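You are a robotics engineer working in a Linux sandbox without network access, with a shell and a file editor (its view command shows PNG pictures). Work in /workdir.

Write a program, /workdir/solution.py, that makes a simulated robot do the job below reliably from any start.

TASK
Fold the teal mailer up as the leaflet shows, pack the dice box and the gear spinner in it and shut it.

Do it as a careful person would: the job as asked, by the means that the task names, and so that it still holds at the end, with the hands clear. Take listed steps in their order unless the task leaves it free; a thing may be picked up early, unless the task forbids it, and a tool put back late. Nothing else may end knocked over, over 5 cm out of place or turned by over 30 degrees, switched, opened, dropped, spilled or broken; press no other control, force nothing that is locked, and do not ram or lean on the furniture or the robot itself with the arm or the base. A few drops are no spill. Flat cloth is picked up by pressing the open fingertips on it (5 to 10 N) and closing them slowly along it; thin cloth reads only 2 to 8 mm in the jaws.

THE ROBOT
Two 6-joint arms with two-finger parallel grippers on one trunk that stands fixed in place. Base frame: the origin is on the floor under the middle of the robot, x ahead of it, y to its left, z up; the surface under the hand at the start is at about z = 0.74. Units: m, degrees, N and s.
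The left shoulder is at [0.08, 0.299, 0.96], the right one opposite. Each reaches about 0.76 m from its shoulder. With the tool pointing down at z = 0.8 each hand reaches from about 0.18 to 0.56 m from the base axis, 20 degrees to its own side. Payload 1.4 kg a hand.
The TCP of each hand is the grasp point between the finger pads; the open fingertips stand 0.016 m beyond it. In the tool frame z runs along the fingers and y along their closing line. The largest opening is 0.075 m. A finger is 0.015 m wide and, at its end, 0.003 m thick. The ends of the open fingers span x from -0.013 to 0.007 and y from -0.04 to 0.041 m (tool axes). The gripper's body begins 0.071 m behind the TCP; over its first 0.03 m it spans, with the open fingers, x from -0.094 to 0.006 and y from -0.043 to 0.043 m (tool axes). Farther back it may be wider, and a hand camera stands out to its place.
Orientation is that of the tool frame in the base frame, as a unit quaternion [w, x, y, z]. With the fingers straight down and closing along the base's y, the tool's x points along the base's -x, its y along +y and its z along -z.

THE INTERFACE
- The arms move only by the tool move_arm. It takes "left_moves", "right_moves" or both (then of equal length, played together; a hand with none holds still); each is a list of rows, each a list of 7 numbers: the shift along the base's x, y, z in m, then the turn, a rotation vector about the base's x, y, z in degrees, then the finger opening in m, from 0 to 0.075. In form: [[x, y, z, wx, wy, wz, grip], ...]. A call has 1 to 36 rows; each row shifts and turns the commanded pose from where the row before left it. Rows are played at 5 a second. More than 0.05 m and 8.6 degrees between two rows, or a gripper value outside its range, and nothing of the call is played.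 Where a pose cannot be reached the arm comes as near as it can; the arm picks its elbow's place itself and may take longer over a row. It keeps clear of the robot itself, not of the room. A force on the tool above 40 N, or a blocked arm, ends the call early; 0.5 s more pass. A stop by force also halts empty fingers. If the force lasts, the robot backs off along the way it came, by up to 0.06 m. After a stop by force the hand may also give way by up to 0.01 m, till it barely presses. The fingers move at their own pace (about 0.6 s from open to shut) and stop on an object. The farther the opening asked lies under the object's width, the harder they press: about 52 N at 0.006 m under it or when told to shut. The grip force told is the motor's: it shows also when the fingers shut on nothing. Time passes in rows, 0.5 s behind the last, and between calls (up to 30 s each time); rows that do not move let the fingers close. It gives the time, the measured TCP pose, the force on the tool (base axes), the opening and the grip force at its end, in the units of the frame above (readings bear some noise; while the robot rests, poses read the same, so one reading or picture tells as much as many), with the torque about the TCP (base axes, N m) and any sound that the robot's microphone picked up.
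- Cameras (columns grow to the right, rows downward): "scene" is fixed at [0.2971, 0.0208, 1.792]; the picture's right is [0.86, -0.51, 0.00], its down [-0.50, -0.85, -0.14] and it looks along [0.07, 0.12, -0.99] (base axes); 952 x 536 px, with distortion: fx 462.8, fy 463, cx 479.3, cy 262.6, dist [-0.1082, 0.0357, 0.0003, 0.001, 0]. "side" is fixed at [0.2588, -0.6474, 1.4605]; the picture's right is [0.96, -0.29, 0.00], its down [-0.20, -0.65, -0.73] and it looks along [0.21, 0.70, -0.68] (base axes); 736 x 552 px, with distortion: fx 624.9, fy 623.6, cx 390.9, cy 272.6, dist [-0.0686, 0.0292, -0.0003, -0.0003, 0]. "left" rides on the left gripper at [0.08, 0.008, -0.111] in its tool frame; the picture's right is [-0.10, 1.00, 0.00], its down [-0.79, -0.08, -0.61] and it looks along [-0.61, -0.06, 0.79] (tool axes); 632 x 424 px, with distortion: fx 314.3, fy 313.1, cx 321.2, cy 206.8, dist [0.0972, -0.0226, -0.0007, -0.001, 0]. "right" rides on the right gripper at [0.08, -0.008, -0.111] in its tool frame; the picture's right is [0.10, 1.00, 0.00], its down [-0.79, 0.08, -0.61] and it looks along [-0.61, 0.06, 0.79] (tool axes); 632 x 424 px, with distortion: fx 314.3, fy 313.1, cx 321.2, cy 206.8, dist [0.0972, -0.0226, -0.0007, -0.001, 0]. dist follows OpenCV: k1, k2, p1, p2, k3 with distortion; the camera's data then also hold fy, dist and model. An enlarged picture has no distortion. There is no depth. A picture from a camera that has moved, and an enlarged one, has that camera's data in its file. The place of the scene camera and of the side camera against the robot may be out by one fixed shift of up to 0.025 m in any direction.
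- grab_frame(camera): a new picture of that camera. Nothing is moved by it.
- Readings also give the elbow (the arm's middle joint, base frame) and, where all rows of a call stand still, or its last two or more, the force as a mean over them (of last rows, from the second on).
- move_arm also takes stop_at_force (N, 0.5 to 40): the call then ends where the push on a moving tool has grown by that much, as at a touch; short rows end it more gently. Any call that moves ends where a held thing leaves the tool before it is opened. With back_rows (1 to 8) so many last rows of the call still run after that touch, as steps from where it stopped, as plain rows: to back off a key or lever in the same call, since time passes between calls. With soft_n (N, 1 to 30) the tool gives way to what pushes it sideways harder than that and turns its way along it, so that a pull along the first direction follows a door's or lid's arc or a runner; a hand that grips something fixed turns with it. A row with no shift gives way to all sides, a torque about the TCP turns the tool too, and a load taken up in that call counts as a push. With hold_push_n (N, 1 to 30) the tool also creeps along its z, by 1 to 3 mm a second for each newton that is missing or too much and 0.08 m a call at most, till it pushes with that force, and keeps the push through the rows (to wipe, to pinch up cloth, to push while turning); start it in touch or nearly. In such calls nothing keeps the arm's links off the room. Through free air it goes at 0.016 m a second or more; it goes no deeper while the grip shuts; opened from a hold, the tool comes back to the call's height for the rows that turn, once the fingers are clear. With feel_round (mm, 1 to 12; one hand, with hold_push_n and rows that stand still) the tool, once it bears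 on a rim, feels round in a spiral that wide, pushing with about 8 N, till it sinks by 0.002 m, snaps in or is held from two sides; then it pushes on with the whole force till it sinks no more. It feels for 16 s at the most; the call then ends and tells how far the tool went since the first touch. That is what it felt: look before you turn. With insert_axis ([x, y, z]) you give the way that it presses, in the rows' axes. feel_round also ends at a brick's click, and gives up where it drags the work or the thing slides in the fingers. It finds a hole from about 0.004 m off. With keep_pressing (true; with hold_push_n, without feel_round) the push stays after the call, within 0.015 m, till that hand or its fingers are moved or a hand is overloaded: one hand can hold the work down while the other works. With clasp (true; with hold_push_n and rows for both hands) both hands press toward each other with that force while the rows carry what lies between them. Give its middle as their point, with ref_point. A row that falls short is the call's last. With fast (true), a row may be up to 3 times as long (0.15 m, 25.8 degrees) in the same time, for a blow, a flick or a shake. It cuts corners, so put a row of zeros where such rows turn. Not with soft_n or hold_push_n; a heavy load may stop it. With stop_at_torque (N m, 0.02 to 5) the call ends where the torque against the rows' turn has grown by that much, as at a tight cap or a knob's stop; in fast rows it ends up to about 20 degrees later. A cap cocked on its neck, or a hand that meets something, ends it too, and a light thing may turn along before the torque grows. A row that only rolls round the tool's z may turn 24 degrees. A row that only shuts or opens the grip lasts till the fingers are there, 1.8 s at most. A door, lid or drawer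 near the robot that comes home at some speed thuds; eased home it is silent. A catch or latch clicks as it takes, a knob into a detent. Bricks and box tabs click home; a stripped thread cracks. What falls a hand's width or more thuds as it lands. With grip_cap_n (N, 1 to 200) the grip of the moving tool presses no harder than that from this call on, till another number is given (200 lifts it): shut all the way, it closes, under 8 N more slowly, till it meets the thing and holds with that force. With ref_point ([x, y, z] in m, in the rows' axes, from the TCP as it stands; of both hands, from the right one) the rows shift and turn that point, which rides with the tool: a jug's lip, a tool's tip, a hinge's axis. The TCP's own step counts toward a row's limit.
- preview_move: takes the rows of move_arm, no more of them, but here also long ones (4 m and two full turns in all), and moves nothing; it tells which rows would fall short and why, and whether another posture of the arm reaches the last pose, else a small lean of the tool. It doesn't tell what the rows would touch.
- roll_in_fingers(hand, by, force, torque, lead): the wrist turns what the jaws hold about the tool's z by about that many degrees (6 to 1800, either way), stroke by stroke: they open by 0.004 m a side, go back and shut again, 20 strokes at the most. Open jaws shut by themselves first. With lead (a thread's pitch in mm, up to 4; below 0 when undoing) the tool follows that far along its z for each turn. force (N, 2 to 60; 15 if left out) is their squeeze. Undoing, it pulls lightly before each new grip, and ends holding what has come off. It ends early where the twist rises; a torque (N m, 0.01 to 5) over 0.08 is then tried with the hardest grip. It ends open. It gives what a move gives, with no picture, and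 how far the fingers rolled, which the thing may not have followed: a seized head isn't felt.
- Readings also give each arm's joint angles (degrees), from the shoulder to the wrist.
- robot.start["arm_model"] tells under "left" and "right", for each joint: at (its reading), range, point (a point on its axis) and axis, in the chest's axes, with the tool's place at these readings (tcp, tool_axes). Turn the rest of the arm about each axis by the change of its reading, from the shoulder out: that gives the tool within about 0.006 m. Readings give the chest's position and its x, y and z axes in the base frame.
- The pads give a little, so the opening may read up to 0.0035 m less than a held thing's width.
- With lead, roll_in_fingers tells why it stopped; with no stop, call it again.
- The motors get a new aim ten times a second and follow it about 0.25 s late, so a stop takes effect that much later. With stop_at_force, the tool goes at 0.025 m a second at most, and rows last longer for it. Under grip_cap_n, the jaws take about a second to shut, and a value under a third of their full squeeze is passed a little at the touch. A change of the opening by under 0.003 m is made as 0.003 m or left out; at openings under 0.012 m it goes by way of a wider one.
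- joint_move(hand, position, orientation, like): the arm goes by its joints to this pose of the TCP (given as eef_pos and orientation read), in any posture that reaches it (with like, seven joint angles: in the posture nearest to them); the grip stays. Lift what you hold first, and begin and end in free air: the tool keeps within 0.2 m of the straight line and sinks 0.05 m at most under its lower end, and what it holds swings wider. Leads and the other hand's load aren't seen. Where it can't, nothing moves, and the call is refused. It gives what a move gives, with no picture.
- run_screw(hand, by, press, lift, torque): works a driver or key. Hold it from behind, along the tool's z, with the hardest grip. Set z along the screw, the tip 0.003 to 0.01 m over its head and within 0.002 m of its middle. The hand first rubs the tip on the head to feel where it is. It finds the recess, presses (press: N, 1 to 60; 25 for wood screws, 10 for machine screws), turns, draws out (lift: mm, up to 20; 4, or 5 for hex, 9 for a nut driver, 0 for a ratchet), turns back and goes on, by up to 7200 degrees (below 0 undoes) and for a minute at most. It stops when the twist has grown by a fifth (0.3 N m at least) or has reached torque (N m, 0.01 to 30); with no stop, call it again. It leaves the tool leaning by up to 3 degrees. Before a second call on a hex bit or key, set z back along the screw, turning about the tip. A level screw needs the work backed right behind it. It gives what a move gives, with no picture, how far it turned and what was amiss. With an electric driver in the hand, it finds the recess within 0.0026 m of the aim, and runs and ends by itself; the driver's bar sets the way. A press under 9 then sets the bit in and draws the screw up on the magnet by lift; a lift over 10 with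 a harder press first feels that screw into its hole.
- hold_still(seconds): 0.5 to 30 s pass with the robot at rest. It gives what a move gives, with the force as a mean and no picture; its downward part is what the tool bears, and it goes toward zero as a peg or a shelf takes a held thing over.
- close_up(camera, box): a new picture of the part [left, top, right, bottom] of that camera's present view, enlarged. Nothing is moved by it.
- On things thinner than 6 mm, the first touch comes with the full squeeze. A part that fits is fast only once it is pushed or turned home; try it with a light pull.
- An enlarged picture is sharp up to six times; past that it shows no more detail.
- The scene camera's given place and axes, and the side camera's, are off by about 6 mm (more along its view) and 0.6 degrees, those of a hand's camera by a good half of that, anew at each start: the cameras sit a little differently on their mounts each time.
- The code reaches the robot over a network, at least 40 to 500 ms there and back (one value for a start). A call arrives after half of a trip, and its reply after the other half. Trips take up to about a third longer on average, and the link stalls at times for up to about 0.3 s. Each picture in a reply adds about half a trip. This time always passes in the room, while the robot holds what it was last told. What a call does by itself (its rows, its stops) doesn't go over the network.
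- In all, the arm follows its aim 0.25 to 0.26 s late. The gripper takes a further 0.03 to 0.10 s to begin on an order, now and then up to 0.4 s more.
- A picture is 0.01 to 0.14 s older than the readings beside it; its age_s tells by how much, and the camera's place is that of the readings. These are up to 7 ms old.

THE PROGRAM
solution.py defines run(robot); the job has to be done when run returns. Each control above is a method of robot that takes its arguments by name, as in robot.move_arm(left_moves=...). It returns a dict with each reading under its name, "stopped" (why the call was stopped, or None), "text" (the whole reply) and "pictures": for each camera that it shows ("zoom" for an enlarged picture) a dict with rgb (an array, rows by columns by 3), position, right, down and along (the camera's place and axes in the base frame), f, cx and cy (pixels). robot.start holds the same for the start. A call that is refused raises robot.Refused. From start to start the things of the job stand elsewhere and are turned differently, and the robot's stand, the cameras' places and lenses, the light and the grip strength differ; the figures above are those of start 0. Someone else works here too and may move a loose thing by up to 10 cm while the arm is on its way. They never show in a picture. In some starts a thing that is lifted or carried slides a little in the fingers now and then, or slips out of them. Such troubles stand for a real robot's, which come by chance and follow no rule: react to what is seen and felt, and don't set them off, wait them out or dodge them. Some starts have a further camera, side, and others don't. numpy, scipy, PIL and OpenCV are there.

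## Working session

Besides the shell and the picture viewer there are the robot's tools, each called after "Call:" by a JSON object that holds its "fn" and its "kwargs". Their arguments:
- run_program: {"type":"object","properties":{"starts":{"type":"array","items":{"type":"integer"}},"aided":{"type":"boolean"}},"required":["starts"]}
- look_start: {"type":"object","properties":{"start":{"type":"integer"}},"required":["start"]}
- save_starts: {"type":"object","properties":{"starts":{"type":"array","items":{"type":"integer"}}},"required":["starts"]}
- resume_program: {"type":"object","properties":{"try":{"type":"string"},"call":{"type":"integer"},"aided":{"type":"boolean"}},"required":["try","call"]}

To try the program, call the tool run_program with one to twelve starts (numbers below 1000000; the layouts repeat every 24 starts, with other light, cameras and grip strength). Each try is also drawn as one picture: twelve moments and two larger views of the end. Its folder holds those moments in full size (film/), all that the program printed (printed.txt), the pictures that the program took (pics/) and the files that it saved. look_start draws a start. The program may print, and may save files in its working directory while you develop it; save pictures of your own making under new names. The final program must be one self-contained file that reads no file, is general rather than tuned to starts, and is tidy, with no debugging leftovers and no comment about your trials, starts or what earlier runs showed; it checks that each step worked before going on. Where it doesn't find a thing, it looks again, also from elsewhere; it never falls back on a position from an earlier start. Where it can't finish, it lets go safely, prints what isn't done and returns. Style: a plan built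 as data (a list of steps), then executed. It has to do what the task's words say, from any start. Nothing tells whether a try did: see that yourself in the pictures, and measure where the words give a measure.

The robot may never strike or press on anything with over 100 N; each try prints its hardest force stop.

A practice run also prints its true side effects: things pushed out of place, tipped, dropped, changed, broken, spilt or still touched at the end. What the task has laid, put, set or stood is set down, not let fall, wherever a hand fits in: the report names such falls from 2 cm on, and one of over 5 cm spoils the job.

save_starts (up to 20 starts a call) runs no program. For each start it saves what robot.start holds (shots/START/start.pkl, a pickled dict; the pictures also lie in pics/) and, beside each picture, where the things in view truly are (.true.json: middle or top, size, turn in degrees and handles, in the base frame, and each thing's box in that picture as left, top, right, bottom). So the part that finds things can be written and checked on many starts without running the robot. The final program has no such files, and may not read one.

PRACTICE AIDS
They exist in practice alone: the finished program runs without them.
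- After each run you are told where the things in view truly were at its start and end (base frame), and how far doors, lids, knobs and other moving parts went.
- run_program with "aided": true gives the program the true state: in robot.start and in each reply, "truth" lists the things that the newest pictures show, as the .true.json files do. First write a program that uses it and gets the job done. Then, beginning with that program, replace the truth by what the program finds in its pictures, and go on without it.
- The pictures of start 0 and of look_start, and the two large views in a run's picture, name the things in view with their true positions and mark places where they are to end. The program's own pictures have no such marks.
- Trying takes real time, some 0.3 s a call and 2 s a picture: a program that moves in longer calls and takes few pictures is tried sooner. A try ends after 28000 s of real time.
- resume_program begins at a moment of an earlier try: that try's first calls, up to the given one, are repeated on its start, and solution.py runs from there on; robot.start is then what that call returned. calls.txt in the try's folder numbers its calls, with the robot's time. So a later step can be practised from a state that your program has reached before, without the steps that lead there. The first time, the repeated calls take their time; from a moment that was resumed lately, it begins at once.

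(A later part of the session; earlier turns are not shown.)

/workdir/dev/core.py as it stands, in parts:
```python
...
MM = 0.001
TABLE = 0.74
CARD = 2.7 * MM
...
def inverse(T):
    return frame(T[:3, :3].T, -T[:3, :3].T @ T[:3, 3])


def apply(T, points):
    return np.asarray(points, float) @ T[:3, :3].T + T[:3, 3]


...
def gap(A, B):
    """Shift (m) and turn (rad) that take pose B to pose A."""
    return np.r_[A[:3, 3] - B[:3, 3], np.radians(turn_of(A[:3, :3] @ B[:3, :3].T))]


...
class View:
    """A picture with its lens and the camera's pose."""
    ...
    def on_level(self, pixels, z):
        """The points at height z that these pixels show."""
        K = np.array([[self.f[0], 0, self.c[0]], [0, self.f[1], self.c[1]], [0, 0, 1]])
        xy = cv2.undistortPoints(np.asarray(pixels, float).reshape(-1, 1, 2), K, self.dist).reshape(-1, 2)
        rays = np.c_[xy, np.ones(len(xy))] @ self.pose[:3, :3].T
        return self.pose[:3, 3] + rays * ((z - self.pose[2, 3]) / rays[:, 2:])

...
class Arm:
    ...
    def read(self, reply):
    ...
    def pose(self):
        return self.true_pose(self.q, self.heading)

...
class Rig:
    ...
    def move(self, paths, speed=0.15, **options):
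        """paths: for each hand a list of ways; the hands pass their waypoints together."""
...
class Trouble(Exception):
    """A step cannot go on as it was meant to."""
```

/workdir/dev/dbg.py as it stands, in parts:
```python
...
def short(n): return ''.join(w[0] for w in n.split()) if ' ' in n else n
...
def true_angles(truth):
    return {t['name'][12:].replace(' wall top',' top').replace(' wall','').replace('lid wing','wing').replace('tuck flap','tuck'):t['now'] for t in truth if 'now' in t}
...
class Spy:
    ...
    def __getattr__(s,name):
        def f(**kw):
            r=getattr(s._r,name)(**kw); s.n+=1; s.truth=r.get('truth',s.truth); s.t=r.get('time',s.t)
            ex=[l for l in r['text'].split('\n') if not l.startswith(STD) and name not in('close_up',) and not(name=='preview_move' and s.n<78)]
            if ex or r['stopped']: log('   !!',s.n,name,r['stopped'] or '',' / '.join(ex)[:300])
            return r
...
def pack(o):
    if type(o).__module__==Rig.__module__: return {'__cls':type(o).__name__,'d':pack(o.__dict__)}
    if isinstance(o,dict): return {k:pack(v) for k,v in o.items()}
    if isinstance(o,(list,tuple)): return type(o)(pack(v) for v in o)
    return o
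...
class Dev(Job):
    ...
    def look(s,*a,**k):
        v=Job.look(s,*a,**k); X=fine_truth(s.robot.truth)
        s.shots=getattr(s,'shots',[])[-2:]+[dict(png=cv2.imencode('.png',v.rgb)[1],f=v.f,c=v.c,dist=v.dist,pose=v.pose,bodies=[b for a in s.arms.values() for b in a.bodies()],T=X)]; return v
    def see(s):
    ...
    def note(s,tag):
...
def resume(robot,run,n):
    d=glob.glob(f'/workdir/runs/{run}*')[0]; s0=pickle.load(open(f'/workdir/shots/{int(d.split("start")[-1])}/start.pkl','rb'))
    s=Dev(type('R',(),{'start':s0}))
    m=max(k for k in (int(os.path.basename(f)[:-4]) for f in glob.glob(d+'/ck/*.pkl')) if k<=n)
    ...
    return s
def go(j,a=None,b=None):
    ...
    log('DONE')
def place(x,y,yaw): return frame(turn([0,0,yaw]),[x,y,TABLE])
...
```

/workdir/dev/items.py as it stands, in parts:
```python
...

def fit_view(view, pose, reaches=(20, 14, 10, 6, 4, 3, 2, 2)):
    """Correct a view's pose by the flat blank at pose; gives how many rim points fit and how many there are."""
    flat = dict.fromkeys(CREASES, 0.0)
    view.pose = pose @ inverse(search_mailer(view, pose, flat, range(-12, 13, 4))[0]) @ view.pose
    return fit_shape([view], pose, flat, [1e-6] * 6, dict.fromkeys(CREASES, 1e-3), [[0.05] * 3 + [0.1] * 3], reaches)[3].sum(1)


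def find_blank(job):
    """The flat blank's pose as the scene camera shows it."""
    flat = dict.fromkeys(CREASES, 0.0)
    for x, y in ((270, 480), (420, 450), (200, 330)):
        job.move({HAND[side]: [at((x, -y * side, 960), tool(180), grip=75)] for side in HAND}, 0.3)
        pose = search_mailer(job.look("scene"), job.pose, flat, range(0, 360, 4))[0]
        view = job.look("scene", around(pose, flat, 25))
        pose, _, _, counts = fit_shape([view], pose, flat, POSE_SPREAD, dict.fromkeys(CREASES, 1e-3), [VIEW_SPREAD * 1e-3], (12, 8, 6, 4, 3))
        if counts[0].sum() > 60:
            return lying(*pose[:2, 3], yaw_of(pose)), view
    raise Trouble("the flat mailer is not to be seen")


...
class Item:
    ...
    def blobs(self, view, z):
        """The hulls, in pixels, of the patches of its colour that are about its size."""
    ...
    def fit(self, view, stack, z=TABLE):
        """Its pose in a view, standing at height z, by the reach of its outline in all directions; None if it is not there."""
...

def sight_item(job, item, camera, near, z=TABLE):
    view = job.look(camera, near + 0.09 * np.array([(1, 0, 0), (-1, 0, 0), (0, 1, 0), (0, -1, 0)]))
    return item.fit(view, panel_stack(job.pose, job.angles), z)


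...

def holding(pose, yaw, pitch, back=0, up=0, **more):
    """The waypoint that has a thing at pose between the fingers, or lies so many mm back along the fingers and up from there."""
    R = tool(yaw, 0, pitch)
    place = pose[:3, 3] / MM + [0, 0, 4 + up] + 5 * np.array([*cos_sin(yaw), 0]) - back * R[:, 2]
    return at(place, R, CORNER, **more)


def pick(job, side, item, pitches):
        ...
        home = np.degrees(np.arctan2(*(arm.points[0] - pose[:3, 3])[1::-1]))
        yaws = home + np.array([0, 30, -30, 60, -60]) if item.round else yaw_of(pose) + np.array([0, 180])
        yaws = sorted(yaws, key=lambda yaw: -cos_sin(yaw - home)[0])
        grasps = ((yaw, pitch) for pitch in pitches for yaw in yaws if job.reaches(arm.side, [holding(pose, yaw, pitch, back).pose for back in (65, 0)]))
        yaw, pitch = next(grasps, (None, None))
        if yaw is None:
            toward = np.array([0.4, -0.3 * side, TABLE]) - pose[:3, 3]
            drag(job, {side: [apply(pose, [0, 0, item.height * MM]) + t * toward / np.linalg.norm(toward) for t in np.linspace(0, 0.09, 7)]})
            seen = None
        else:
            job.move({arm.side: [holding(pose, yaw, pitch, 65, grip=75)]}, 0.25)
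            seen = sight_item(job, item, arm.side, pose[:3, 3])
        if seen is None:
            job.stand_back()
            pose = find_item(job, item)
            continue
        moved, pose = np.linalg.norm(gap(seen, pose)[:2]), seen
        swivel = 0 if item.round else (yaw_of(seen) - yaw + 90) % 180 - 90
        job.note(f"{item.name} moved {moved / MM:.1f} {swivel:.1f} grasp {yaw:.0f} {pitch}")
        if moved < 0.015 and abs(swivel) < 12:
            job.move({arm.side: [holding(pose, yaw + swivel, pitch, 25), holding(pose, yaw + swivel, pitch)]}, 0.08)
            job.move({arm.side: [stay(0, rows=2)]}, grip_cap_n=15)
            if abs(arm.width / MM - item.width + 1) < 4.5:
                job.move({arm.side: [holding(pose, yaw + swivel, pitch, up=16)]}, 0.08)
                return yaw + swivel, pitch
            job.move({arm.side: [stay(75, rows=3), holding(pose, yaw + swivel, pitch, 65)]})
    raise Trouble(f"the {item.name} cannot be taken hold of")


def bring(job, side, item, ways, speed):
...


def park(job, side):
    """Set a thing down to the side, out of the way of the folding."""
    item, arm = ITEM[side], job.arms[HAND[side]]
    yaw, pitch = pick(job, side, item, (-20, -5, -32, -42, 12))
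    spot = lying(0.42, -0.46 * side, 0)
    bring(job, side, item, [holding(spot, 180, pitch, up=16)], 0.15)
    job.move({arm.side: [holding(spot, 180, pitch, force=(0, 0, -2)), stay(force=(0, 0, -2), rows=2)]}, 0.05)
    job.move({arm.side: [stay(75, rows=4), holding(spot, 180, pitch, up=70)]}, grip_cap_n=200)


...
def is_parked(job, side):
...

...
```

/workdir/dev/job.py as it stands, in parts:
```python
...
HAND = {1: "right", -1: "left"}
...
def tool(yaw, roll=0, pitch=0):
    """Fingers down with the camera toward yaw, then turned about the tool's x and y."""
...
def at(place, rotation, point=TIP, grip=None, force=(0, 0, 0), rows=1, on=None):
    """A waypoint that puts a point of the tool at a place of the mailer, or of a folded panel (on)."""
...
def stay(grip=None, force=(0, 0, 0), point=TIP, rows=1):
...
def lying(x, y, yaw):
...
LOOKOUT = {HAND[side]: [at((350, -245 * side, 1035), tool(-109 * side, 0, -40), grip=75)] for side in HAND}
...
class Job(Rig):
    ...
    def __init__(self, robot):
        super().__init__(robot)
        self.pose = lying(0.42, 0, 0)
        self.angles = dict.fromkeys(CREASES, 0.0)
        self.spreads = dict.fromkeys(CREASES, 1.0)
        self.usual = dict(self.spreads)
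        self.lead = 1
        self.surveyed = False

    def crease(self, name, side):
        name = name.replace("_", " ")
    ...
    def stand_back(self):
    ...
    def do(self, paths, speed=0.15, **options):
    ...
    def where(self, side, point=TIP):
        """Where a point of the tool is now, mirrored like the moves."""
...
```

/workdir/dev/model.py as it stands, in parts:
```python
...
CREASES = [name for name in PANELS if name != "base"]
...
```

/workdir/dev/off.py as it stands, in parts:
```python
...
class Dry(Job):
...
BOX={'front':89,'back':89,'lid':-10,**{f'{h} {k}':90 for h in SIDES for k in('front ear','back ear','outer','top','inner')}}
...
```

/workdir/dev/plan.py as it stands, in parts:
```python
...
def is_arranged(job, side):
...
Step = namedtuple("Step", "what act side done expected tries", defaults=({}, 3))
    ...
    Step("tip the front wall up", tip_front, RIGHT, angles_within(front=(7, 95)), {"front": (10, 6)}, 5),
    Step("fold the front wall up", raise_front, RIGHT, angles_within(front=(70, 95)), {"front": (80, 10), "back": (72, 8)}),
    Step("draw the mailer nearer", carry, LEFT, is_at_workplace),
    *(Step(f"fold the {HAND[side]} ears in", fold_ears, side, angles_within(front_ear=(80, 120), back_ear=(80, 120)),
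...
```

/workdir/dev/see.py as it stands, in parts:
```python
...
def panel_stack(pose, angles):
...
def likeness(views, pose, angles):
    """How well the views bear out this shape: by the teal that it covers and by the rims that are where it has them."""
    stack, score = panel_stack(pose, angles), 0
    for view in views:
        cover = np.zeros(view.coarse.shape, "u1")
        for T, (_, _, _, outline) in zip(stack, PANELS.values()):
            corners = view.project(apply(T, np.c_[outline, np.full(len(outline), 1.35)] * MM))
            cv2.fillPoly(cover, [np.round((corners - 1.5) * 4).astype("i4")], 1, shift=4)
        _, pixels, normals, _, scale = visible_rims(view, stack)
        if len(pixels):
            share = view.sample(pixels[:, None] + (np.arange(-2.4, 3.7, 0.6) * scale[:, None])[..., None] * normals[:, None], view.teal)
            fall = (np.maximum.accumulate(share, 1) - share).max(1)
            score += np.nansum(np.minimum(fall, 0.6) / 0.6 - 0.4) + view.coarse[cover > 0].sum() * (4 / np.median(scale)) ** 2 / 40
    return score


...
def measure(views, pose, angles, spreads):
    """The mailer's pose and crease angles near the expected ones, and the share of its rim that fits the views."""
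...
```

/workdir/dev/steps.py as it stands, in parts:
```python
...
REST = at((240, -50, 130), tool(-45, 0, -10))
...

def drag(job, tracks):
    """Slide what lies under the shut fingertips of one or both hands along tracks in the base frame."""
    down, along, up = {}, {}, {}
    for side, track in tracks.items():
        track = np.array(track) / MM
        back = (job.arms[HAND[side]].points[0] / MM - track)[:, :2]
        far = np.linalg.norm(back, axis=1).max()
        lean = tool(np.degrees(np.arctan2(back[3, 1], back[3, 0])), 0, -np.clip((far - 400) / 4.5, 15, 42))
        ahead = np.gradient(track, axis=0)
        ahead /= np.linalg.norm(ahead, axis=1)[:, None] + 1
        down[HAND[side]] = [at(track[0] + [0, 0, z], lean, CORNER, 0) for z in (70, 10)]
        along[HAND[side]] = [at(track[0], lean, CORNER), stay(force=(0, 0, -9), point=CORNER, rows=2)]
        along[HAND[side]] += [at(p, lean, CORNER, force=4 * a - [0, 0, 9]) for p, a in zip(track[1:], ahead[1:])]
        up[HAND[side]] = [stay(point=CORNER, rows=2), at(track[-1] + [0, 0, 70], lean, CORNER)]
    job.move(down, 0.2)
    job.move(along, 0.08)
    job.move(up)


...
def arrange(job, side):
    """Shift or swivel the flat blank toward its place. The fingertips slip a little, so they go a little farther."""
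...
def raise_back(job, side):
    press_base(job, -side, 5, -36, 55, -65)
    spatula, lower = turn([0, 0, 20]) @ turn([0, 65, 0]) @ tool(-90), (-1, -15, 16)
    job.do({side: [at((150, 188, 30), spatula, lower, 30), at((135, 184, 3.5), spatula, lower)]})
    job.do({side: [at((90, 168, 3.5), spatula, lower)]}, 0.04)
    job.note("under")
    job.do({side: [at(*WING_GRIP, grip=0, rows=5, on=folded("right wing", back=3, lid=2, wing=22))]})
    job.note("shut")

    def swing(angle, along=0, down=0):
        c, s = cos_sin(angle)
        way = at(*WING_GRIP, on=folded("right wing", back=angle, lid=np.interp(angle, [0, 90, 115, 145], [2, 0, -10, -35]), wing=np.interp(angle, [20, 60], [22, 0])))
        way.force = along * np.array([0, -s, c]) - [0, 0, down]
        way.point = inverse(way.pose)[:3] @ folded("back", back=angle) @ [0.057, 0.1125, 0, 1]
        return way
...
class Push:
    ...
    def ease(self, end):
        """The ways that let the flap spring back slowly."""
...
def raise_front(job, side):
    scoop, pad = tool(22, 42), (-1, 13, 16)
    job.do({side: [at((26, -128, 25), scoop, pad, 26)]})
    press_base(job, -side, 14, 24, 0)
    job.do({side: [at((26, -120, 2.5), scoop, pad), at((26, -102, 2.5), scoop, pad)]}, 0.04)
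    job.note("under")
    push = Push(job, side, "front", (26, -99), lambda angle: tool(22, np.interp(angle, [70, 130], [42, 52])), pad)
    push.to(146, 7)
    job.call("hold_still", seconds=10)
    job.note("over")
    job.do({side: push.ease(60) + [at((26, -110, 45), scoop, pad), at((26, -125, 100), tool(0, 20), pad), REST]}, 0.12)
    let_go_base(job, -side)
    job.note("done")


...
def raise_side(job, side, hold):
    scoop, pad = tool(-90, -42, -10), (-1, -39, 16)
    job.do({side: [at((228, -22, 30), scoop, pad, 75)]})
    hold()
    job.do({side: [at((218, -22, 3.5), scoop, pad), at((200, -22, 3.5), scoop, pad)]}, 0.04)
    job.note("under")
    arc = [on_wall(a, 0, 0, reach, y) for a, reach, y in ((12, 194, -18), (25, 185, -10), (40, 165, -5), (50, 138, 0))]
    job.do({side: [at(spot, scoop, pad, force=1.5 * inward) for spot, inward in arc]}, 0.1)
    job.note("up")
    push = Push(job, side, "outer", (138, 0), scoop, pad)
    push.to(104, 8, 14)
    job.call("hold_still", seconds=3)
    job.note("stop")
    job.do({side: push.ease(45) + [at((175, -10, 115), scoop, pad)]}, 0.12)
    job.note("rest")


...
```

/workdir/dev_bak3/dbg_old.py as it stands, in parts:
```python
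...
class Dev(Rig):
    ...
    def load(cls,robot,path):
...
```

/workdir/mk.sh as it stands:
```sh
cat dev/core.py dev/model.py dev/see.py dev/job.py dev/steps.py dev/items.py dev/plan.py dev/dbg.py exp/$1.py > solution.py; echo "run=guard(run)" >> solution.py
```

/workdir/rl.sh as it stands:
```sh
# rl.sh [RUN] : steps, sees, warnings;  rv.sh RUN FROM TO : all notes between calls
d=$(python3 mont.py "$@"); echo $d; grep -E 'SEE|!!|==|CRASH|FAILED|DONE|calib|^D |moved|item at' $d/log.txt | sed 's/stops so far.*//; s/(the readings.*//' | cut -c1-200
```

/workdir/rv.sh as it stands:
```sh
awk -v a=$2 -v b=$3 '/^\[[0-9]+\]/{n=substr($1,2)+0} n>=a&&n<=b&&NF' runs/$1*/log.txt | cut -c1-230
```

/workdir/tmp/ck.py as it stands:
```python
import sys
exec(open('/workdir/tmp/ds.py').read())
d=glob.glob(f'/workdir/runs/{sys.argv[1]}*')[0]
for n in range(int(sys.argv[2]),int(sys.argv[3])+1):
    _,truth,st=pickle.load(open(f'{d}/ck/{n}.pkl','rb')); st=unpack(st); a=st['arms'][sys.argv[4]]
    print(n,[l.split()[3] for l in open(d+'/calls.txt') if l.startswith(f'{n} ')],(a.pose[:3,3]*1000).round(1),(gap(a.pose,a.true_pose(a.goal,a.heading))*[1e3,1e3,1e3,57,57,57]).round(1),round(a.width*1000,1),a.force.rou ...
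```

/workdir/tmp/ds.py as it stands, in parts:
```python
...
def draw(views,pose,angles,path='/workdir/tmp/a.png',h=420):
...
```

Call:
{"fn": "resume_program", "kwargs": {"try": "050_start0", "call": 89, "aided": true}}

```text
start 0: the program ran to its end; ended at 113 s after 21 calls; force stops 0; side effects: none; picture: runs/052_start0/film.png
truly, at the start (base frame, m): teal mailer middle [0.44, 0.169, 0.741], turned -165.0 degrees; dice box middle [0.361, -0.267, 0.749], turned 139.0 degrees; teal mailer inside top [0.441, 0.165, 0.743], turned -165.0 degrees; gear spinner middle [0.288, 0.341, 0.748], turned 146.0 degrees; teal mailer front wall middle [0.419, 0.248, 0.741], turned to 0.0 degrees (shut 90.0, open 0.0); teal mailer right front ear middle [0.32, 0.221, 0.741], turned to -0.0 degrees (shut 90.0, open 0.0); teal mailer left front ear middle [0.518, 0.273, 0.741], turned to -0.0 degrees (shut 90.0, open 0.0); teal mailer right outer wall middle [0.33, 0.14, 0.741], turned to -0.0 degrees (shut 90.0, open 0.0); teal mailer right wall top middle [0.297, 0.132, 0.741], turned to -0.0 degrees (shut 90.0, open 0.0); teal mailer right lid wing middle [0.39, -0.012, 0.741], turned to 0.0 degrees (shut 90.0, open 0.0); teal mailer left outer wall middle [0.55, 0.198, 0.741], turned to -0.0 degrees (shut 90.0, open 0.0); teal mailer right inner wall middle [0.265, 0.123, 0.741], turned to -0.0 degrees (shut 90.0, open 0.0); teal mailer right back ear middle [0.361, 0.065, 0.741], turned to 0.0 degrees (shut 90.0, open 0.0); teal mailer back wall middle [0.461, 0.09, 0.741], turned to -0.0 degrees (shut 90.0, open 0.0); teal mailer left wall top middle [0.583, 0.207, 0.741], turned to -0.0 degrees (shut 90.0, open 0.0); teal mailer left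 inner wall middle [0.615, 0.215, 0.741], turned to -0.0 degrees (shut 90.0, open 0.0)
truly, at the end (base frame, m): teal mailer middle [0.44, 0.169, 0.741], turned -165.0 degrees; dice box middle [0.361, -0.267, 0.749], turned 139.0 degrees; teal mailer inside top [0.441, 0.165, 0.743], turned -165.0 degrees; gear spinner middle [0.422, 0.457, 0.748], turned 75.0 degrees; teal mailer right front ear middle [0.32, 0.221, 0.741], turned to -0.0 degrees (shut 90.0, open 0.0); teal mailer front wall middle [0.419, 0.248, 0.741], turned to 0.0 degrees (shut 90.0, open 0.0); teal mailer right outer wall middle [0.33, 0.14, 0.741], turned to -0.0 degrees (shut 90.0, open 0.0); teal mailer right wall top middle [0.297, 0.132, 0.741], turned to -0.0 degrees (shut 90.0, open 0.0); teal mailer right inner wall middle [0.265, 0.123, 0.741], turned to -0.0 degrees (shut 90.0, open 0.0); teal mailer left front ear middle [0.518, 0.273, 0.741], turned to -0.0 degrees (shut 90.0, open 0.0); teal mailer right back ear middle [0.361, 0.065, 0.741], turned to 0.0 degrees (shut 90.0, open 0.0); teal mailer back wall middle [0.461, 0.09, 0.741], turned to -0.0 degrees (shut 90.0, open 0.0); teal mailer left outer wall middle [0.55, 0.198, 0.741], turned to -0.0 degrees (shut 90.0, open 0.0); teal mailer left wall top middle [0.583, 0.207, 0.741], turned to -0.0 degrees (shut 90.0, open 0.0); teal mailer tuck flap middle [0.501, -0.062, 0.741], turned to -0.0 degrees (shut 90.0, open 0.0); teal mailer right lid wing middle [0.39, -0.012, 0.741], turned to 0.0 degrees (shut 90.0, open 0.0)
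truly, parts that move: teal mailer front wall turns from 90 (shut) to 0 (open) degrees: 0 at the start, 0 to 0 on the way, 0 at the end; teal mailer right front ear turns from 90 (shut) to 0 (open) degrees: -0 at the start, -0 to -0 on the way, -0 at the end; teal mailer left front ear turns from 90 (shut) to 0 (open) degrees: -0 at the start, -0 to -0 on the way, -0 at the end; teal mailer right outer wall turns from 90 (shut) to 0 (open) degrees: -0 at the start, -0 to -0 on the way, -0 at the end; teal mailer right wall top turns from 90 (shut) to 0 (open) degrees: -0 at the start, -0 to -0 on the way, -0 at the end; teal mailer right lid wing turns from 90 (shut) to 0 (open) degrees: 0 at the start, 0 to 0 on the way, 0 at the end; teal mailer left outer wall turns from 90 (shut) to 0 (open) degrees: -0 at the start, -0 to -0 on the way, -0 at the end; teal mailer right inner wall turns from 90 (shut) to 0 (open) degrees: -0 at the start, -0 to -0 on the way, -0 at the end
```

```bash
cd /workdir && sh rl.sh
```

```text
runs/052_start0
== lag [[0.67, -0.44, 0.36, -0.11, 0.45, 0.06], [-0.09, -0.24, -0.41, 0.1, -0.33, 0.08]]
== lag [[0.17, -0.34, 0.26, -0.01, 0.35, 0.06], [-0.09, -0.24, -0.41, 0.1, -0.33, 0.08]]
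[94] == set the gear spinner aside
   !! 97 preview_move  every row is in reach
[99] 99s gear spinner moved 5.6 0.0 grasp -110 -20:  | d0,0,0 R(183,375,296) F(0,1,-1) w75 L(-112,-188,68) F(1,1,1) w74
[109] 112s SEE 434,166,-165 
CRASH Trouble('the right hand cannot reach [ 0.251 -0.303  1.066]') [('run', 1703), ('go', 1685), ('carry_out', 1580), ('is_parked', 1521), ('find_item', 1428), ('move', 453), ('rows', 370)]
```

```bash
cd /workdir && python3 - <<'E'
s=open('dev/items.py').read()
a=s.index('def sight_item'); b=s.index('def holding')
s=s[:a]+'''def sight_item(job, item, camera, near):
    """Its pose in an enlarged picture of the place, which is kept as where it was last seen."""
    view = job.look(camera, near + 0.09 * np.array([(1, 0, 0), (-1, 0, 0), (0, 1, 0), (0, -1, 0)]))
    job.places[item.name] = item.fit(view, panel_stack(job.pose, job.angles), TABLE + CARD * is_inside(job, near))
    return job.places[item.name]


def is_inside(job, place):
    return bool((np.abs(apply(inverse(job.pose), place)[:2]) < [0.07, 0.05]).all())


def find_item(job, item):
    """Where it was last seen; failing that, look for it from above and with the hands' cameras, the hands at one place after another."""
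    for hands in (None, *ASIDE):
        if job.places.get(item.name) is None and hands:
            job.move(hands, 0.3)
        for camera in job.lenses:
            if job.places.get(item.name) is not None:
                return job.places[item.name]
            view = job.look(camera)
            for hull in item.blobs(view, TABLE)[:4]:
                middle = view.on_level(hull, TABLE).mean(0)
                if 0.15 < middle[0] < 0.8 and abs(middle[1]) < 0.7 and sight_item(job, item, camera, middle) is not None:
                    return job.places[item.name]
    raise Trouble(f"the {item.name} is not to be seen")


'''+s[b:]
s=s.replace('''    for x, y in ((270, 480), (420, 450), (200, 330)):
        job.move({HAND[side]: [at((x, -y * side, 960), tool(180), grip=75)] for side in HAND}, 0.3)
''','''    for hands in ASIDE:
        job.move(hands, 0.3)
''')
s=s.replace('''def fit_view(''','''ASIDE = [{HAND[side]: [at((x, -y * side, z), tool(180, 0, pitch), grip=75)] for side in HAND}
         for x, y, z, pitch in ((280, 470, 950, 0), (450, 480, 1010, -20), (400, 250, 1010, -20), (290, 250, 950, 0))]


def fit_view(''')
s=s.replace('''            seen = None
''','''            seen = job.places[item.name] = None
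''')
s=s.replace('''holding(spot, 180, pitch, up=70)]}, grip_cap_n=200)
''','''holding(spot, 180, pitch, 65)]}, grip_cap_n=200)
    sight_item(job, item, arm.side, spot[:3, 3])
''')
s=s.replace('''                job.move({arm.side: [holding(pose, yaw + swivel, pitch, up=16)]}, 0.08)
''','''                job.places[item.name] = None
                job.move({arm.side: [holding(pose, yaw + swivel, pitch, up=16)]}, 0.08)
''')
open('dev/items.py','w').write(s)
s=open('dev/job.py').read().replace("        self.surveyed = False\n","        self.surveyed = False\n        self.places = {}\n")
open('dev/job.py','w').write(s)
s=open('dev/dbg.py').read()
s=s.replace("and not(name=='preview_move' and s.n<78)]","and not(name=='preview_move' and 'every row' in l)]")
open('dev/dbg.py','w').write(s)
E
cat > tmp/d2.py <<'E'
exec(open('/workdir/dev/off.py').read()); import json
Dry.anchor=lambda s:None; Dry.call=lambda s,*a,**k:{'text':''}; Dry.look=lambda s,*a:None
def search_mailer(v,pose,*a): return pose,1
def sight_item(job,item,cam,near): job.places[item.name]=job.true[item.name]; return job.true[item.name]
def find_item(job,item): return job.true[item.name]
_p=Dry.play
def play(s,rows,**k):
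    r=_p(s,rows,**k)
    for h in rows:
        if s.arms[h].grip==0: s.arms[h].width=(.051 if h=='left' else .045)
    return r
Dry.play=play
def mk(pose,angles={}):
    j=Dry(pose,angles); j.places={}; j.move(LOOKOUT); j.m={}; return j
j=mk((.41,0,-90))
for h in ASIDE: j.move(h); j.move(LOOKOUT); j.move(h)
print({k:round(v) for k,(v,t) in j.m.items() if v<15})
_pick=pick
def pick(*a): r=_pick(*a); out.append(f'{r[0]:.0f}/{r[1]}'); return r
for k in list(range(24))+['pack']:
    out=[]
    try:
        if k=='pack':
            j=mk((.412,0,-90),BOX); j.true={'dice box':place(.42,-.46,0),'gear spinner':place(.42,.46,0)}
            for s in(-1,1): pack(j,s); j.stand_back()
        else:
            t={x['name']:(*x['centre'][:2],x['yaw']) for x in json.load(open(f'shots/{k}/pics/000_scene.true.json'))['things'] if 'centre' in x and 'yaw' in x}
            j=mk(t['teal mailer']); j.true={n:place(*p) for n,p in t.items()}; j.lead=1 if j.pose[1,1]<0 else -1
            for s in(-1,1):
                if not is_parked(j,s): park(j,s); j.stand_back()
            n=0
            while not is_arranged(j,0) and n<16: arrange(j,0); n+=1
            out.append(f'drags {n}')
    except Trouble as e: out.append(str(e))
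    print(k,*out,{k:round(v) for k,(v,t) in j.m.items() if v<(20 if k in('body','apart') else 7)})
E
python3 tmp/d2.py 2>&1 | cut -c1-200
```

```text
{'r4': 11, 'l4': 11}
0 -110/-20 139/-20 drags 9 {}
1 -180/-20 230/-20 drags 2 {}
2 108/-20 246/-20 drags 3 {'body': -11}
3 161/-20 drags 11 {}
4 138/-20 -131/-20 drags 5 {}
5 167/-20 -179/-20 drags 1 {}
6 -170/-20 -147/-5 drags 3 {}
7 248/-20 drags 6 {}
8 -109/-20 232/-20 drags 2 {}
9 -162/-20 211/-20 drags 5 {}
10 -174/-20 -162/-20 drags 5 {}
11 -172/-20 114/-20 drags 3 {}
12 169/-20 180/-20 drags 4 {}
13 168/-20 211/-20 drags 5 {}
14 -178/-20 -111/-20 drags 3 {}
15 168/-20 146/-20 drags 4 {}
16 -170/-20 190/-20 drags 4 {}
17 176/-20 -138/-32 drags 5 {}
18 174/-20 209/-20 drags 4 {}
19 147/-20 drags 6 {}
20 -170/-20 225/-5 drags 4 {'body': 3}
21 -178/-20 127/-20 drags 4 {}
22 175/-20 275/-20 drags 3 {}
23 -165/-20 -172/-20 drags 6 {}
pack -156/-22 180/-22 {}
```

```bash
cd /workdir && python3 - <<'E'
s=open('dev/items.py').read()
s=s.replace('''    bring(job, side, item, [holding(spot, 180, pitch, up=16)], 0.15)
''','''    x, y, _ = arm.pose[:3, 3]
    bring(job, side, item, [holding(lying(max(x, 0.37), y, 0), yaw, pitch, up=16), holding(spot, 180, pitch, up=16)], 0.15)
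''')
open('dev/items.py','w').write(s)
E
python3 tmp/d2.py 2>&1 | grep -v '{}$'
cat > exp/g2.py <<'E'
def run(robot):
    j=resume(robot,'052',109); j.places={'gear spinner':place(.416,.454,0)}; go(j)
E
sh mk.sh g2
```

```text
{'r4': 11, 'l4': 11}
2 108/-20 246/-20 drags 3 {'body': -11}
20 -170/-20 225/-5 drags 4 {'body': 3}
```

Call:
{"fn": "resume_program", "kwargs": {"try": "052_start0", "call": 109, "aided": true}}

```text
start 0: the program ran to its end; ended at 448 s after 181 calls; force stops 2, the hardest at 40 N; side effects: none; picture: runs/053_start0/film.png
truly, at the start (base frame, m): teal mailer middle [0.44, 0.169, 0.741], turned -165.0 degrees; dice box middle [0.361, -0.267, 0.749], turned 139.0 degrees; teal mailer inside top [0.441, 0.165, 0.743], turned -165.0 degrees; gear spinner middle [0.288, 0.341, 0.748], turned 146.0 degrees; teal mailer front wall middle [0.419, 0.248, 0.741], turned to 0.0 degrees (shut 90.0, open 0.0); teal mailer right front ear middle [0.32, 0.221, 0.741], turned to -0.0 degrees (shut 90.0, open 0.0); teal mailer left front ear middle [0.518, 0.273, 0.741], turned to -0.0 degrees (shut 90.0, open 0.0); teal mailer right outer wall middle [0.33, 0.14, 0.741], turned to -0.0 degrees (shut 90.0, open 0.0); teal mailer right wall top middle [0.297, 0.132, 0.741], turned to -0.0 degrees (shut 90.0, open 0.0); teal mailer right lid wing middle [0.39, -0.012, 0.741], turned to 0.0 degrees (shut 90.0, open 0.0); teal mailer left outer wall middle [0.55, 0.198, 0.741], turned to -0.0 degrees (shut 90.0, open 0.0); teal mailer right inner wall middle [0.265, 0.123, 0.741], turned to -0.0 degrees (shut 90.0, open 0.0); teal mailer right back ear middle [0.361, 0.065, 0.741], turned to 0.0 degrees (shut 90.0,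 open 0.0); teal mailer back wall middle [0.461, 0.09, 0.741], turned to -0.0 degrees (shut 90.0, open 0.0); teal mailer left wall top middle [0.583, 0.207, 0.741], turned to -0.0 degrees (shut 90.0, open 0.0); teal mailer left inner wall middle [0.615, 0.215, 0.741], turned to -0.0 degrees (shut 90.0, open 0.0)
truly, at the end (base frame, m): teal mailer middle [0.456, -0.002, 0.741], turned -86.0 degrees; dice box middle [0.42, -0.453, 0.749], turned 179.0 degrees; teal mailer inside top [0.46, -0.002, 0.743], turned -86.0 degrees; gear spinner middle [0.422, 0.457, 0.748], turned 75.0 degrees; teal mailer right front ear middle [0.399, -0.109, 0.767], turned to -9.9 degrees (shut 90.0, open 0.0); teal mailer left lid wing middle [0.544, 0.099, 0.843], turned to 0.0 degrees (shut 90.0, open 0.0); teal mailer left front ear middle [0.384, 0.095, 0.767], turned to -9.9 degrees (shut 90.0, open 0.0); teal mailer left inner wall middle [0.443, 0.178, 0.742], turned to -0.0 degrees (shut 90.0, open 0.0); teal mailer right lid wing middle [0.556, -0.09, 0.844], turned to 5.5 degrees (shut 90.0, open 0.0); teal mailer right inner wall middle [0.47, -0.183, 0.742], turned to -0.0 degrees (shut 90.0, open 0.0); teal mailer left wall top middle [0.445, 0.145, 0.742], turned to -0.0 degrees (shut 90.0, open 0.0); teal mailer right wall top middle [0.467, -0.15, 0.742], turned to 0.0 degrees (shut 90.0, open 0.0); teal mailer left outer wall middle [0.448, 0.111, 0.742], turned to 0.0 degrees (shut 90.0, open 0.0); teal mailer left back ear middle [0.51, 0.104, 0.769], turned to -1.1 degrees (shut 90.0, open 0.0); teal mailer right outer wall middle [0.465, -0.116, 0.742], turned to 0.1 degrees (shut 90.0, open 0.0); teal mailer right back ear middle [0.525, -0.1, 0.769], turned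 to -1.1 degrees (shut 90.0, open 0.0)
truly, parts that move: teal mailer front wall turns from 90 (shut) to 0 (open) degrees: 0 at the start, 0 to 144.7 on the way, 69.3 at the end; teal mailer right front ear turns from 90 (shut) to 0 (open) degrees: -0 at the start, -23.1 to 1 on the way, -9.9 at the end; teal mailer left front ear turns from 90 (shut) to 0 (open) degrees: -0 at the start, -23.1 to 0.5 on the way, -9.9 at the end; teal mailer right outer wall turns from 90 (shut) to 0 (open) degrees: -0 at the start, -0 to 0.9 on the way, 0.1 at the end; teal mailer right wall top turns from 90 (shut) to 0 (open) degrees: -0 at the start, -0 to -0 on the way, 0 at the end; teal mailer right lid wing turns from 90 (shut) to 0 (open) degrees: 0 at the start, -0.3 to 23.7 on the way, 5.5 at the end; teal mailer left outer wall turns from 90 (shut) to 0 (open) degrees: -0 at the start, -0 to 0.3 on the way, 0 at the end; teal mailer right inner wall turns from 90 (shut) to 0 (open) degrees: -0 at the start, -0 to -0 on the way, -0 at the end
```

```bash
cd /workdir && sh rl.sh
```

```text
runs/053_start0
[111] == set the dice box aside
[120] 126s dice box moved 5.1 1.9 grasp 139 -20:  | d0,0,0 R(198,379,66) F(1,1,0) w75 L(-59,-98,295) F(0,-1,-1) w75
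[131] 140s SEE 434,166,-165 
[131] == turn the flat mailer toward the hands
[140] 151s SEE 428,76,-162 
[140] == turn the flat mailer toward the hands
[149] 162s SEE 439,83,-141 
[149] == turn the flat mailer toward the hands
[158] 175s SEE 404,2,-137 
[158] == turn the flat mailer toward the hands
[167] 186s SEE 384,-45,-135 ERR(0.8,2.1,0.2) 
[167] == turn the flat mailer toward the hands
[176] 197s SEE 384,-44,-121 
[176] == tip a wing up
[185] 218s SEE 382,-46,-121 rw=7
[185] == fold the back wall up
[206] 268s SEE 441,-5,-88 back=85(-11) lid=-5
[206] == tip the front wall up
[215] 290s SEE 447,-5,-87 front=5 back=71 lid=-8
[215] == tip the front wall up
[224] 316s SEE 447,-5,-87 front=9(-14)
[224] == fold the front wall up
   !! 228 move_arm stopped in row 6 (right hand): the force on the tool passed its limit at 40 N 
[249] 362s SEE 448,-5,-86 front=69 lfe=-9(+10) rfe=-9(+10)
[249] == fold the front wall up
[268] 403s SEE 449,-5,-86 
[268] == fold the front wall up
   !! 272 move_arm stopped in row 6 (right hand): the force on the tool passed its limit at 40 N 
[290] 448s SEE 450,-5,-86 
FAILED fold the front wall up
```

```bash
cd /workdir && sh rv.sh 053 176 268 | grep -v SEE | cut -c1-330; cat > tmp/sv.py <<'E'
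exec(open('/workdir/tmp/ds.py').read())
def load(f):
    shots,before,T,A=pickle.load(open(f,'rb')); V=[]
    for s in shots: V.append(View(dict(rgb=cv2.imdecode(s['png'],1),f=s['f'][0],fy=s['f'][1],cx=s['c'][0],cy=s['c'][1],dist=s['dist'],right=[1,0,0],down=[0,1,0],along=[0,0,1],position=[0,0,0]),s['pose'],s['bodies']))
    return V,before,T,A
def redo(f,pic=False):
    V,(P,B,S),T,A=load(f); t=time.time(); P,B,sh=measure(V,P,B,S); e=gap(P,T)
    if pic: draw(V,P,B)
    return f"{f.split('/')[-2][:3]}/{f[-8:-4]} {sh:.2f} {time.time()-t:.0f}s e{(e[[0,1,5]]*[1e3,1e3,57]).round(1)} "+' '.join(f'{short(c)}={A[c]:.0f}({B[c]-A[c]:+.0f})' for c in CREASES if abs(B[c]-A[c])>2.5)
E
python3 -c "
exec(open('tmp/sv.py').read()); print(redo('runs/053_start0/see0224.pkl',1))"
```

```text
[176] == tip a wing up
[185] == fold the back wall up
[189] 229s under: rw=13 back=2 | d0,0,0 R(87,166,14) F(1,3,-1) w30 L(2,-33,9) F(0,-2,19) w55
[190] 231s shut: rw=22 lid=3 back=3 | d0,0,0
[191] 236s half: rw=6 front=1 lid=-2 back=50 | d1,1,0[(1, 0)] R(89,126,90) F(1,-2,0) w2
[193] 242s carried: lid=2 back=46 | d3,-3,0[(2, 1)] L(163,-40,131) F(1,-3,0) w55
[196] 248s 117: rw=-0 back=110 lid=-6 | d3,-2,0 R(88,13,112) F(0,4,4) w2 L(1,-30,9) F(0,-1,18) w55
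[197] 252s free:  | d2,-3,0
[199] 259s over: rw=3 rbe=-1 lid=-23 back=135 | d-1,-4,3 R(87,-15,93) F(1,-1,9) w2
[200] 261s back: lid=-5 back=85 | d4,-2,4[(2, 1)] R(88,71,117) F(0,-1,1) w2
[201] 262s there:  | d5,1,3[(1, 0)]
[202] 266s done: lbe=-1 rw=6 | d5,1,2
[206] == tip the front wall up
[215] == tip the front wall up
[224] == fold the front wall up
   !! 228 move_arm stopped in row 6 (right hand): the force on the tool passed its limit at 40 N (the readings are from after the stop); the commanded pose is now the measured one stopped in row 6 (right hand): the force on the to
[229] 328s under: back=70 front=9 rfe=1 lid=-8 | d0,0,0 R(21,-102,11) F(-1,1,1) w26 L(8,23,6) F(0,0,16) w0
20>11 f2.0 r51; 29>21 f3.3 r49; 39>39 f4.6 r46; 57>57 f4.6 r45; 75>75 f4.6 r44; 93>94 f4.6 r46; 112>113 f4.5 r48; 131>133 f4.2 r47; 146>142 f4.0 r47; 146>143 f4.6 r46; 146>143 f5.1 r47; 
[241] 350s over: front=144 rfe=-22 lfe=-22 | d0,1,1 R(23,-7,40) F(1,-8,7) w26
[243] 359s done: lfe=-9 rfe=-9 | d0,1,1
[249] == fold the front wall up
[253] 374s under: front=69 | d0,0,0 R(23,-94,10) F(0,0,1) w26
20>33 f2.0 r42; 51>54 f1.0 r45; 72>76 f1.0 r47; 94>94 f1.0 r46; 112>113 f1.0 r44; 131>133 f1.0 r42; 146>142 f1.0 r42; 146>143 f1.6 r42; 
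[262] 393s over: front=145 rfe=-23 lfe=-23 | d0,1,0 R(25,-10,38) F(2,-8,7) w26 L(10,25,6) F(0,1,17) w0
[264] 402s done: lfe=-10 rfe=-10 | d0,1,0
[268] == fold the front wall up
   !! 272 move_arm stopped in row 6 (right hand): the force on the tool passed its limit at 40 N (the readings are from after the stop); the commanded pose is now the measured one stopped in row 6 (right hand): the force on the to
053/0224 0.90 1s e[ 1.3  1.1 -0.1] front=9(-14)
```

View /workdir/tmp/a.png

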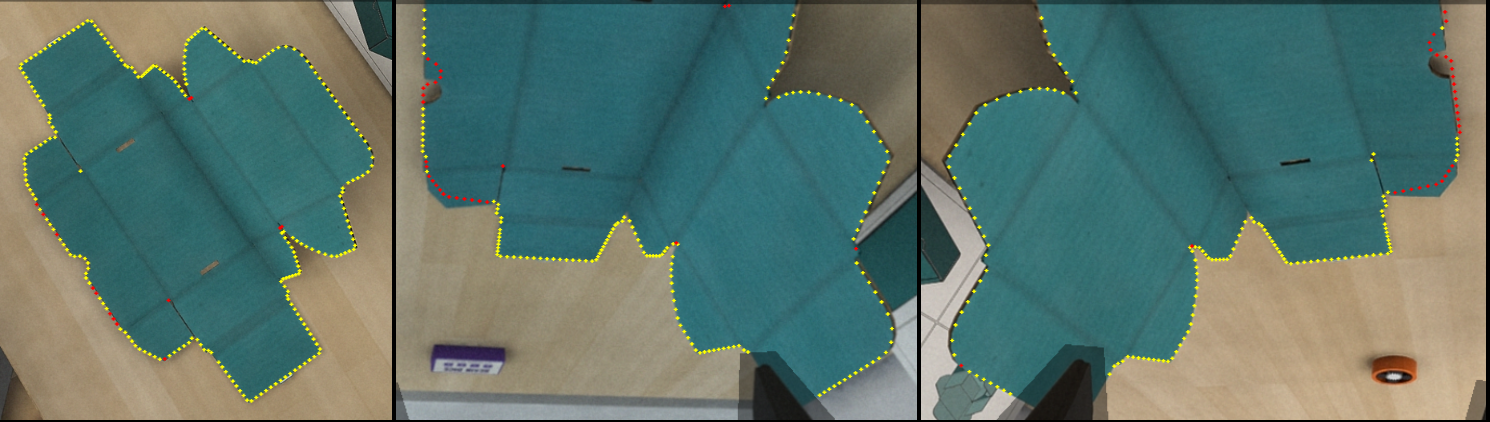

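```bash
cd /workdir && cat > tmp/an.py <<'E'
import sys
exec(open('/workdir/tmp/ds.py').read())
d=glob.glob(f'/workdir/runs/{sys.argv[1]}*')[0]; T={int(l.split()[0]):l.split()[1] for l in open(d+'/calls.txt') if l[0].isdigit()}; old=None
for n in range(int(sys.argv[2]),int(sys.argv[3])+1):
    try: _,truth,st=pickle.load(open(f'{d}/ck/{n}.pkl','rb'))
    except: continue
    a=true_angles(truth); v=' '.join(f"{x:.0f}" if x==x else '-' for x in [next((v for k,v in a.items() if short(k)==w),np.nan) for w in sys.argv[4:]])
    if v!=old: print(f'{n}@{float(T[n]):.0f}:',v,end=' | '); old=v
print()
E
python3 tmp/an.py 053 228 268 front rfe back; python3 tmp/an.py 036 114 140 front rfe back; python3 tmp/ck.py 053 227 229 right; python3 tmp/ck.py 053 227 229 left; python3 -c "
exec(open('tmp/sv.py').read()); V,(P,B,S),T,A=load('runs/053_start0/see0224.pkl'); print(B['front'],S['front'])
print([round(likeness(V,T,{**A,'front':a})) for a in range(-5,26,3)])"
```

```text
228@327: 9 1 70 | 230@329: 20 1 70 | 231@330: 28 1 70 | 232@331: 42 1 70 | 233@332: 57 1 70 | 234@333: 76 1 70 | 235@334: 95 1 70 | 236@335: 115 1 70 | 237@336: 135 -1 70 | 238@338: 142 -15 70 | 239@338: 143 -18 70 | 240@340: 144 -20 70 | 241@350: 144 -22 70 | 242@355: 69 -9 70 | 243@359: - -9 - | 250@367: 69 -9 70 | 254@375: 75 -9 70 | 255@376: 87 -9 70 | 257@378: 98 -9 70 | 258@379: 116 -9 70 | 259@380: 137 -9 70 | 260@381: 143 -19 70 | 261@382: 144 -22 70 | 262@393: 145 -23 70 | 263@398: 69 -10 70 | 264@402: - -10 - | 
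115@191: 8 1 71 | 122@200: 11 1 71 | 123@201: 24 1 71 | 124@202: 29 1 71 | 125@203: 45 1 71 | 126@204: 52 1 71 | 127@205: 60 1 71 | 128@206: 80 1 71 | 129@207: 105 1 71 | 130@208: 127 1 71 | 131@210: 138 -6 71 | 132@220: 139 -8 71 | 133@225: 82 -1 71 | 134@229: - -1 - | 139@233: 82 -1 71 | 
227 ['move_arm'] [320.2 -37.4 785.3] [-0.   1.8 -0.3 -0.4  0.3  0.1] 26.4 [-0. -1.  2.]
228 ['move_arm'] [337.2 -37.  762.5] [-8.9  0.8 -0.5 -0.6  0.3  0.1] 26.4 [-0.  1.  0.]
229 ['move_arm'] [337.2 -37.  762.5] [0. 0. 0. 0. 0. 0.] 26.4 [1. 1. 1.]
227 ['move_arm'] [469.   16.4 757.6] [-0.8 -0.7 -0.6  0.5  0.  -0.2] 0.0 [ 0.  0. 17.]
228 ['move_arm'] [472.2  11.7 762.9] [ 3.  -5.3  5.7 -1.1 -0.8 -0.6] 0.0 [-1.  0. -0.]
229 ['move_arm'] [469.2  15.8 756.9] [-0.8 -1.2 -1.4  0.6  0.1 -0. ] 0.0 [-0. -0. 16.]
10 6
[6084, 6072, 6074, 6082, 6087, 6078, 6054, 6031, 5987, 5912, 5849]
```

```bash
cd /workdir && python3 - <<'E'
s=open('dev/see.py').read()
s=s.replace('''            score += np.nansum(np.minimum(fall, 0.6) / 0.6 - 0.4) + view.coarse[cover > 0].sum() * (4 / np.median(scale)) ** 2 / 40
''','''            score += np.nansum(np.minimum(fall, 0.6) / 0.6 - 0.4)
        score += view.coarse[cover > 0].sum() * (4 * np.linalg.norm(view.pose[:3, 3] - pose[:3, 3]) / view.f[0] / MM) ** 2 / 60
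''')
open('dev/see.py','w').write(s)
s=open('dev/steps.py').read()
s=s.replace('''def drag(job, tracks):''','''def slip_under(job, side, start, end, rotation, pad):
    """Feel for the table with the lower finger, then slide it under a tipped flap, just clear of the table lest it dig in."""
    job.do({side: [at((*start, 10), rotation, pad)]})
    job.do({side: [at((*start, 2), rotation, pad), stay(force=(0, 0, -4), point=pad, rows=2)]}, 0.05)
    z = job.where(side, pad)[2] + 2.2
    job.note(f"table at {z - 2.2:.1f}")
    job.do({side: [at((*start, z), rotation, pad, rows=2), at((*end, z), rotation, pad)]}, 0.04)
    job.note(f"under {job.where(side, pad).round(1)}")


def drag(job, tracks):''')
s=s.replace('''    job.do({side: [at((150, 188, 30), spatula, lower, 30), at((135, 184, 3.5), spatula, lower)]})
    job.do({side: [at((90, 168, 3.5), spatula, lower)]}, 0.04)
    job.note("under")
''','''    job.do({side: [at((150, 188, 30), spatula, lower, 30)]})
    slip_under(job, side, (135, 184), (90, 168), spatula, lower)
''')
s=s.replace('''    job.do({side: [at((26, -120, 2.5), scoop, pad), at((26, -102, 2.5), scoop, pad)]}, 0.04)
    job.note("under")
''','''    slip_under(job, side, (26, -121), (26, -102), scoop, pad)
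''')
s=s.replace('''    job.do({side: [at((218, -22, 3.5), scoop, pad), at((200, -22, 3.5), scoop, pad)]}, 0.04)
    job.note("under")
''','''    slip_under(job, side, (219, -22), (200, -22), scoop, pad)
''')
s=s.replace("push.ease(60) + [at((26, -110, 45), scoop, pad), at((26, -125, 100), tool(0, 20), pad), REST]","push.ease(72) + [at((30, -92, 75), scoop, pad), at((30, -120, 110), tool(0, 20), pad), REST]")
open('dev/steps.py','w').write(s)
s=open('dev/plan.py').read()
s=s.replace('{"front": (80, 10), "back": (72, 8)}),\n    Step("draw','{"front": (80, 10), "back": (72, 8), "left_front_ear": (-4, 5), "right_front_ear": (-4, 5)}),\n    Step("draw')
open('dev/plan.py','w').write(s)
E
python3 -c "
exec(open('tmp/sv.py').read())
for f in sorted(glob.glob('runs/053*/see*.pkl'))[5:10]: print(redo(f))"
cat > exp/g2.py <<'E'
def run(robot):
    j=resume(robot,'053',224); go(j)
E
sh mk.sh g2
```

```text
053/0176 0.92 0s e[ 0.1  1.6 -0.1] 
053/0185 0.92 1s e[ 0.7  0.9 -0. ] 
053/0206 0.99 3s e[1.9 1.  0.1] back=85(-11)
053/0215 0.99 6s e[0.6 1.  0. ] 
053/0224 0.98 1s e[ 0.4  1.3 -0.1] 
```

Call:
{"fn": "resume_program", "kwargs": {"try": "053_start0", "call": 224, "aided": true}}

```text
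start 0: the program ran to its end; ended at 914 s after 314 calls; force stops 0; side effects: none; picture: runs/054_start0/film.png
truly, at the start (base frame, m): teal mailer middle [0.44, 0.169, 0.741], turned -165.0 degrees; dice box middle [0.361, -0.267, 0.749], turned 139.0 degrees; teal mailer inside top [0.441, 0.165, 0.743], turned -165.0 degrees; gear spinner middle [0.288, 0.341, 0.748], turned 146.0 degrees; teal mailer front wall middle [0.419, 0.248, 0.741], turned to 0.0 degrees (shut 90.0, open 0.0); teal mailer right front ear middle [0.32, 0.221, 0.741], turned to -0.0 degrees (shut 90.0, open 0.0); teal mailer left front ear middle [0.518, 0.273, 0.741], turned to -0.0 degrees (shut 90.0, open 0.0); teal mailer right outer wall middle [0.33, 0.14, 0.741], turned to -0.0 degrees (shut 90.0, open 0.0); teal mailer right wall top middle [0.297, 0.132, 0.741], turned to -0.0 degrees (shut 90.0, open 0.0); teal mailer right lid wing middle [0.39, -0.012, 0.741], turned to 0.0 degrees (shut 90.0, open 0.0); teal mailer left outer wall middle [0.55, 0.198, 0.741], turned to -0.0 degrees (shut 90.0, open 0.0); teal mailer right inner wall middle [0.265, 0.123, 0.741], turned to -0.0 degrees (shut 90.0, open 0.0); teal mailer right back ear middle [0.361, 0.065, 0.741], turned to 0.0 degrees (shut 90.0, open 0.0); teal mailer back wall middle [0.461, 0.09, 0.741], turned to -0.0 degrees (shut 90.0, open 0.0); teal mailer left wall top middle [0.583, 0.207, 0.741], turned to -0.0 degrees (shut 90.0, open 0.0); teal mailer left inner wall middle [0.615, 0.215, 0.741], turned to -0.0 degrees (shut 90.0, open 0.0)
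truly, at the end (base frame, m): teal mailer middle [0.509, 0.024, 0.741], turned -88.0 degrees; dice box middle [0.508, 0.0, 0.752], turned -179.0 degrees; teal mailer inside top [0.513, 0.024, 0.743], turned -88.0 degrees; gear spinner middle [0.508, 0.058, 0.751], turned 48.0 degrees; teal mailer right front ear middle [0.483, -0.057, 0.77], turned to 89.5 degrees (shut 90.0, open 0.0); teal mailer left lid wing middle [0.566, 0.12, 0.852], turned to -1.3 degrees (shut 90.0, open 0.0); teal mailer right outer wall middle [0.512, -0.06, 0.772], turned to 89.6 degrees (shut 90.0, open 0.0); teal mailer right inner wall middle [0.512, -0.053, 0.773], turned to 88.3 degrees (shut 90.0, open 0.0); teal mailer left wall top middle [0.507, 0.104, 0.803], turned to 80.7 degrees (shut 90.0, open 0.0); teal mailer front wall middle [0.458, 0.022, 0.772], turned to 91.0 degrees (shut 90.0, open 0.0); teal mailer right wall top middle [0.512, -0.057, 0.802], turned to 91.0 degrees (shut 90.0, open 0.0); teal mailer tuck flap middle [0.581, 0.026, 0.927], turned to 0.1 degrees (shut 90.0, open 0.0); teal mailer right back ear middle [0.541, -0.055, 0.771], turned to 89.8 degrees (shut 90.0, open 0.0); teal mailer lid middle [0.569, 0.025, 0.852], turned to -8.9 degrees (shut 90.0, open 0.0); teal mailer left inner wall middle [0.507, 0.1, 0.774], turned to 98.5 degrees (shut 90.0, open 0.0); teal mailer left outer wall middle [0.507, 0.107, 0.772], turned to 89.6 degrees (shut 90.0, open 0.0)
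truly, parts that move: teal mailer front wall turns from 90 (shut) to 0 (open) degrees: 0 at the start, 0 to 142 on the way, 91 at the end; teal mailer right front ear turns from 90 (shut) to 0 (open) degrees: -0 at the start, -14.7 to 164.1 on the way, 89.5 at the end; teal mailer left front ear turns from 90 (shut) to 0 (open) degrees: -0 at the start, -14.7 to 170 on the way, 89.5 at the end; teal mailer right outer wall turns from 90 (shut) to 0 (open) degrees: -0 at the start, -0.3 to 100 on the way, 89.6 at the end; teal mailer right wall top turns from 90 (shut) to 0 (open) degrees: -0 at the start, -1.4 to 97 on the way, 91 at the end; teal mailer right lid wing turns from 90 (shut) to 0 (open) degrees: 0 at the start, -0.3 to 172 on the way, 100.1 at the end; teal mailer left outer wall turns from 90 (shut) to 0 (open) degrees: -0 at the start, -0.1 to 91.1 on the way, 89.6 at the end; teal mailer right inner wall turns from 90 (shut) to 0 (open) degrees: -0 at the start, -0.2 to 109.5 on the way, 88.3 at the end
```

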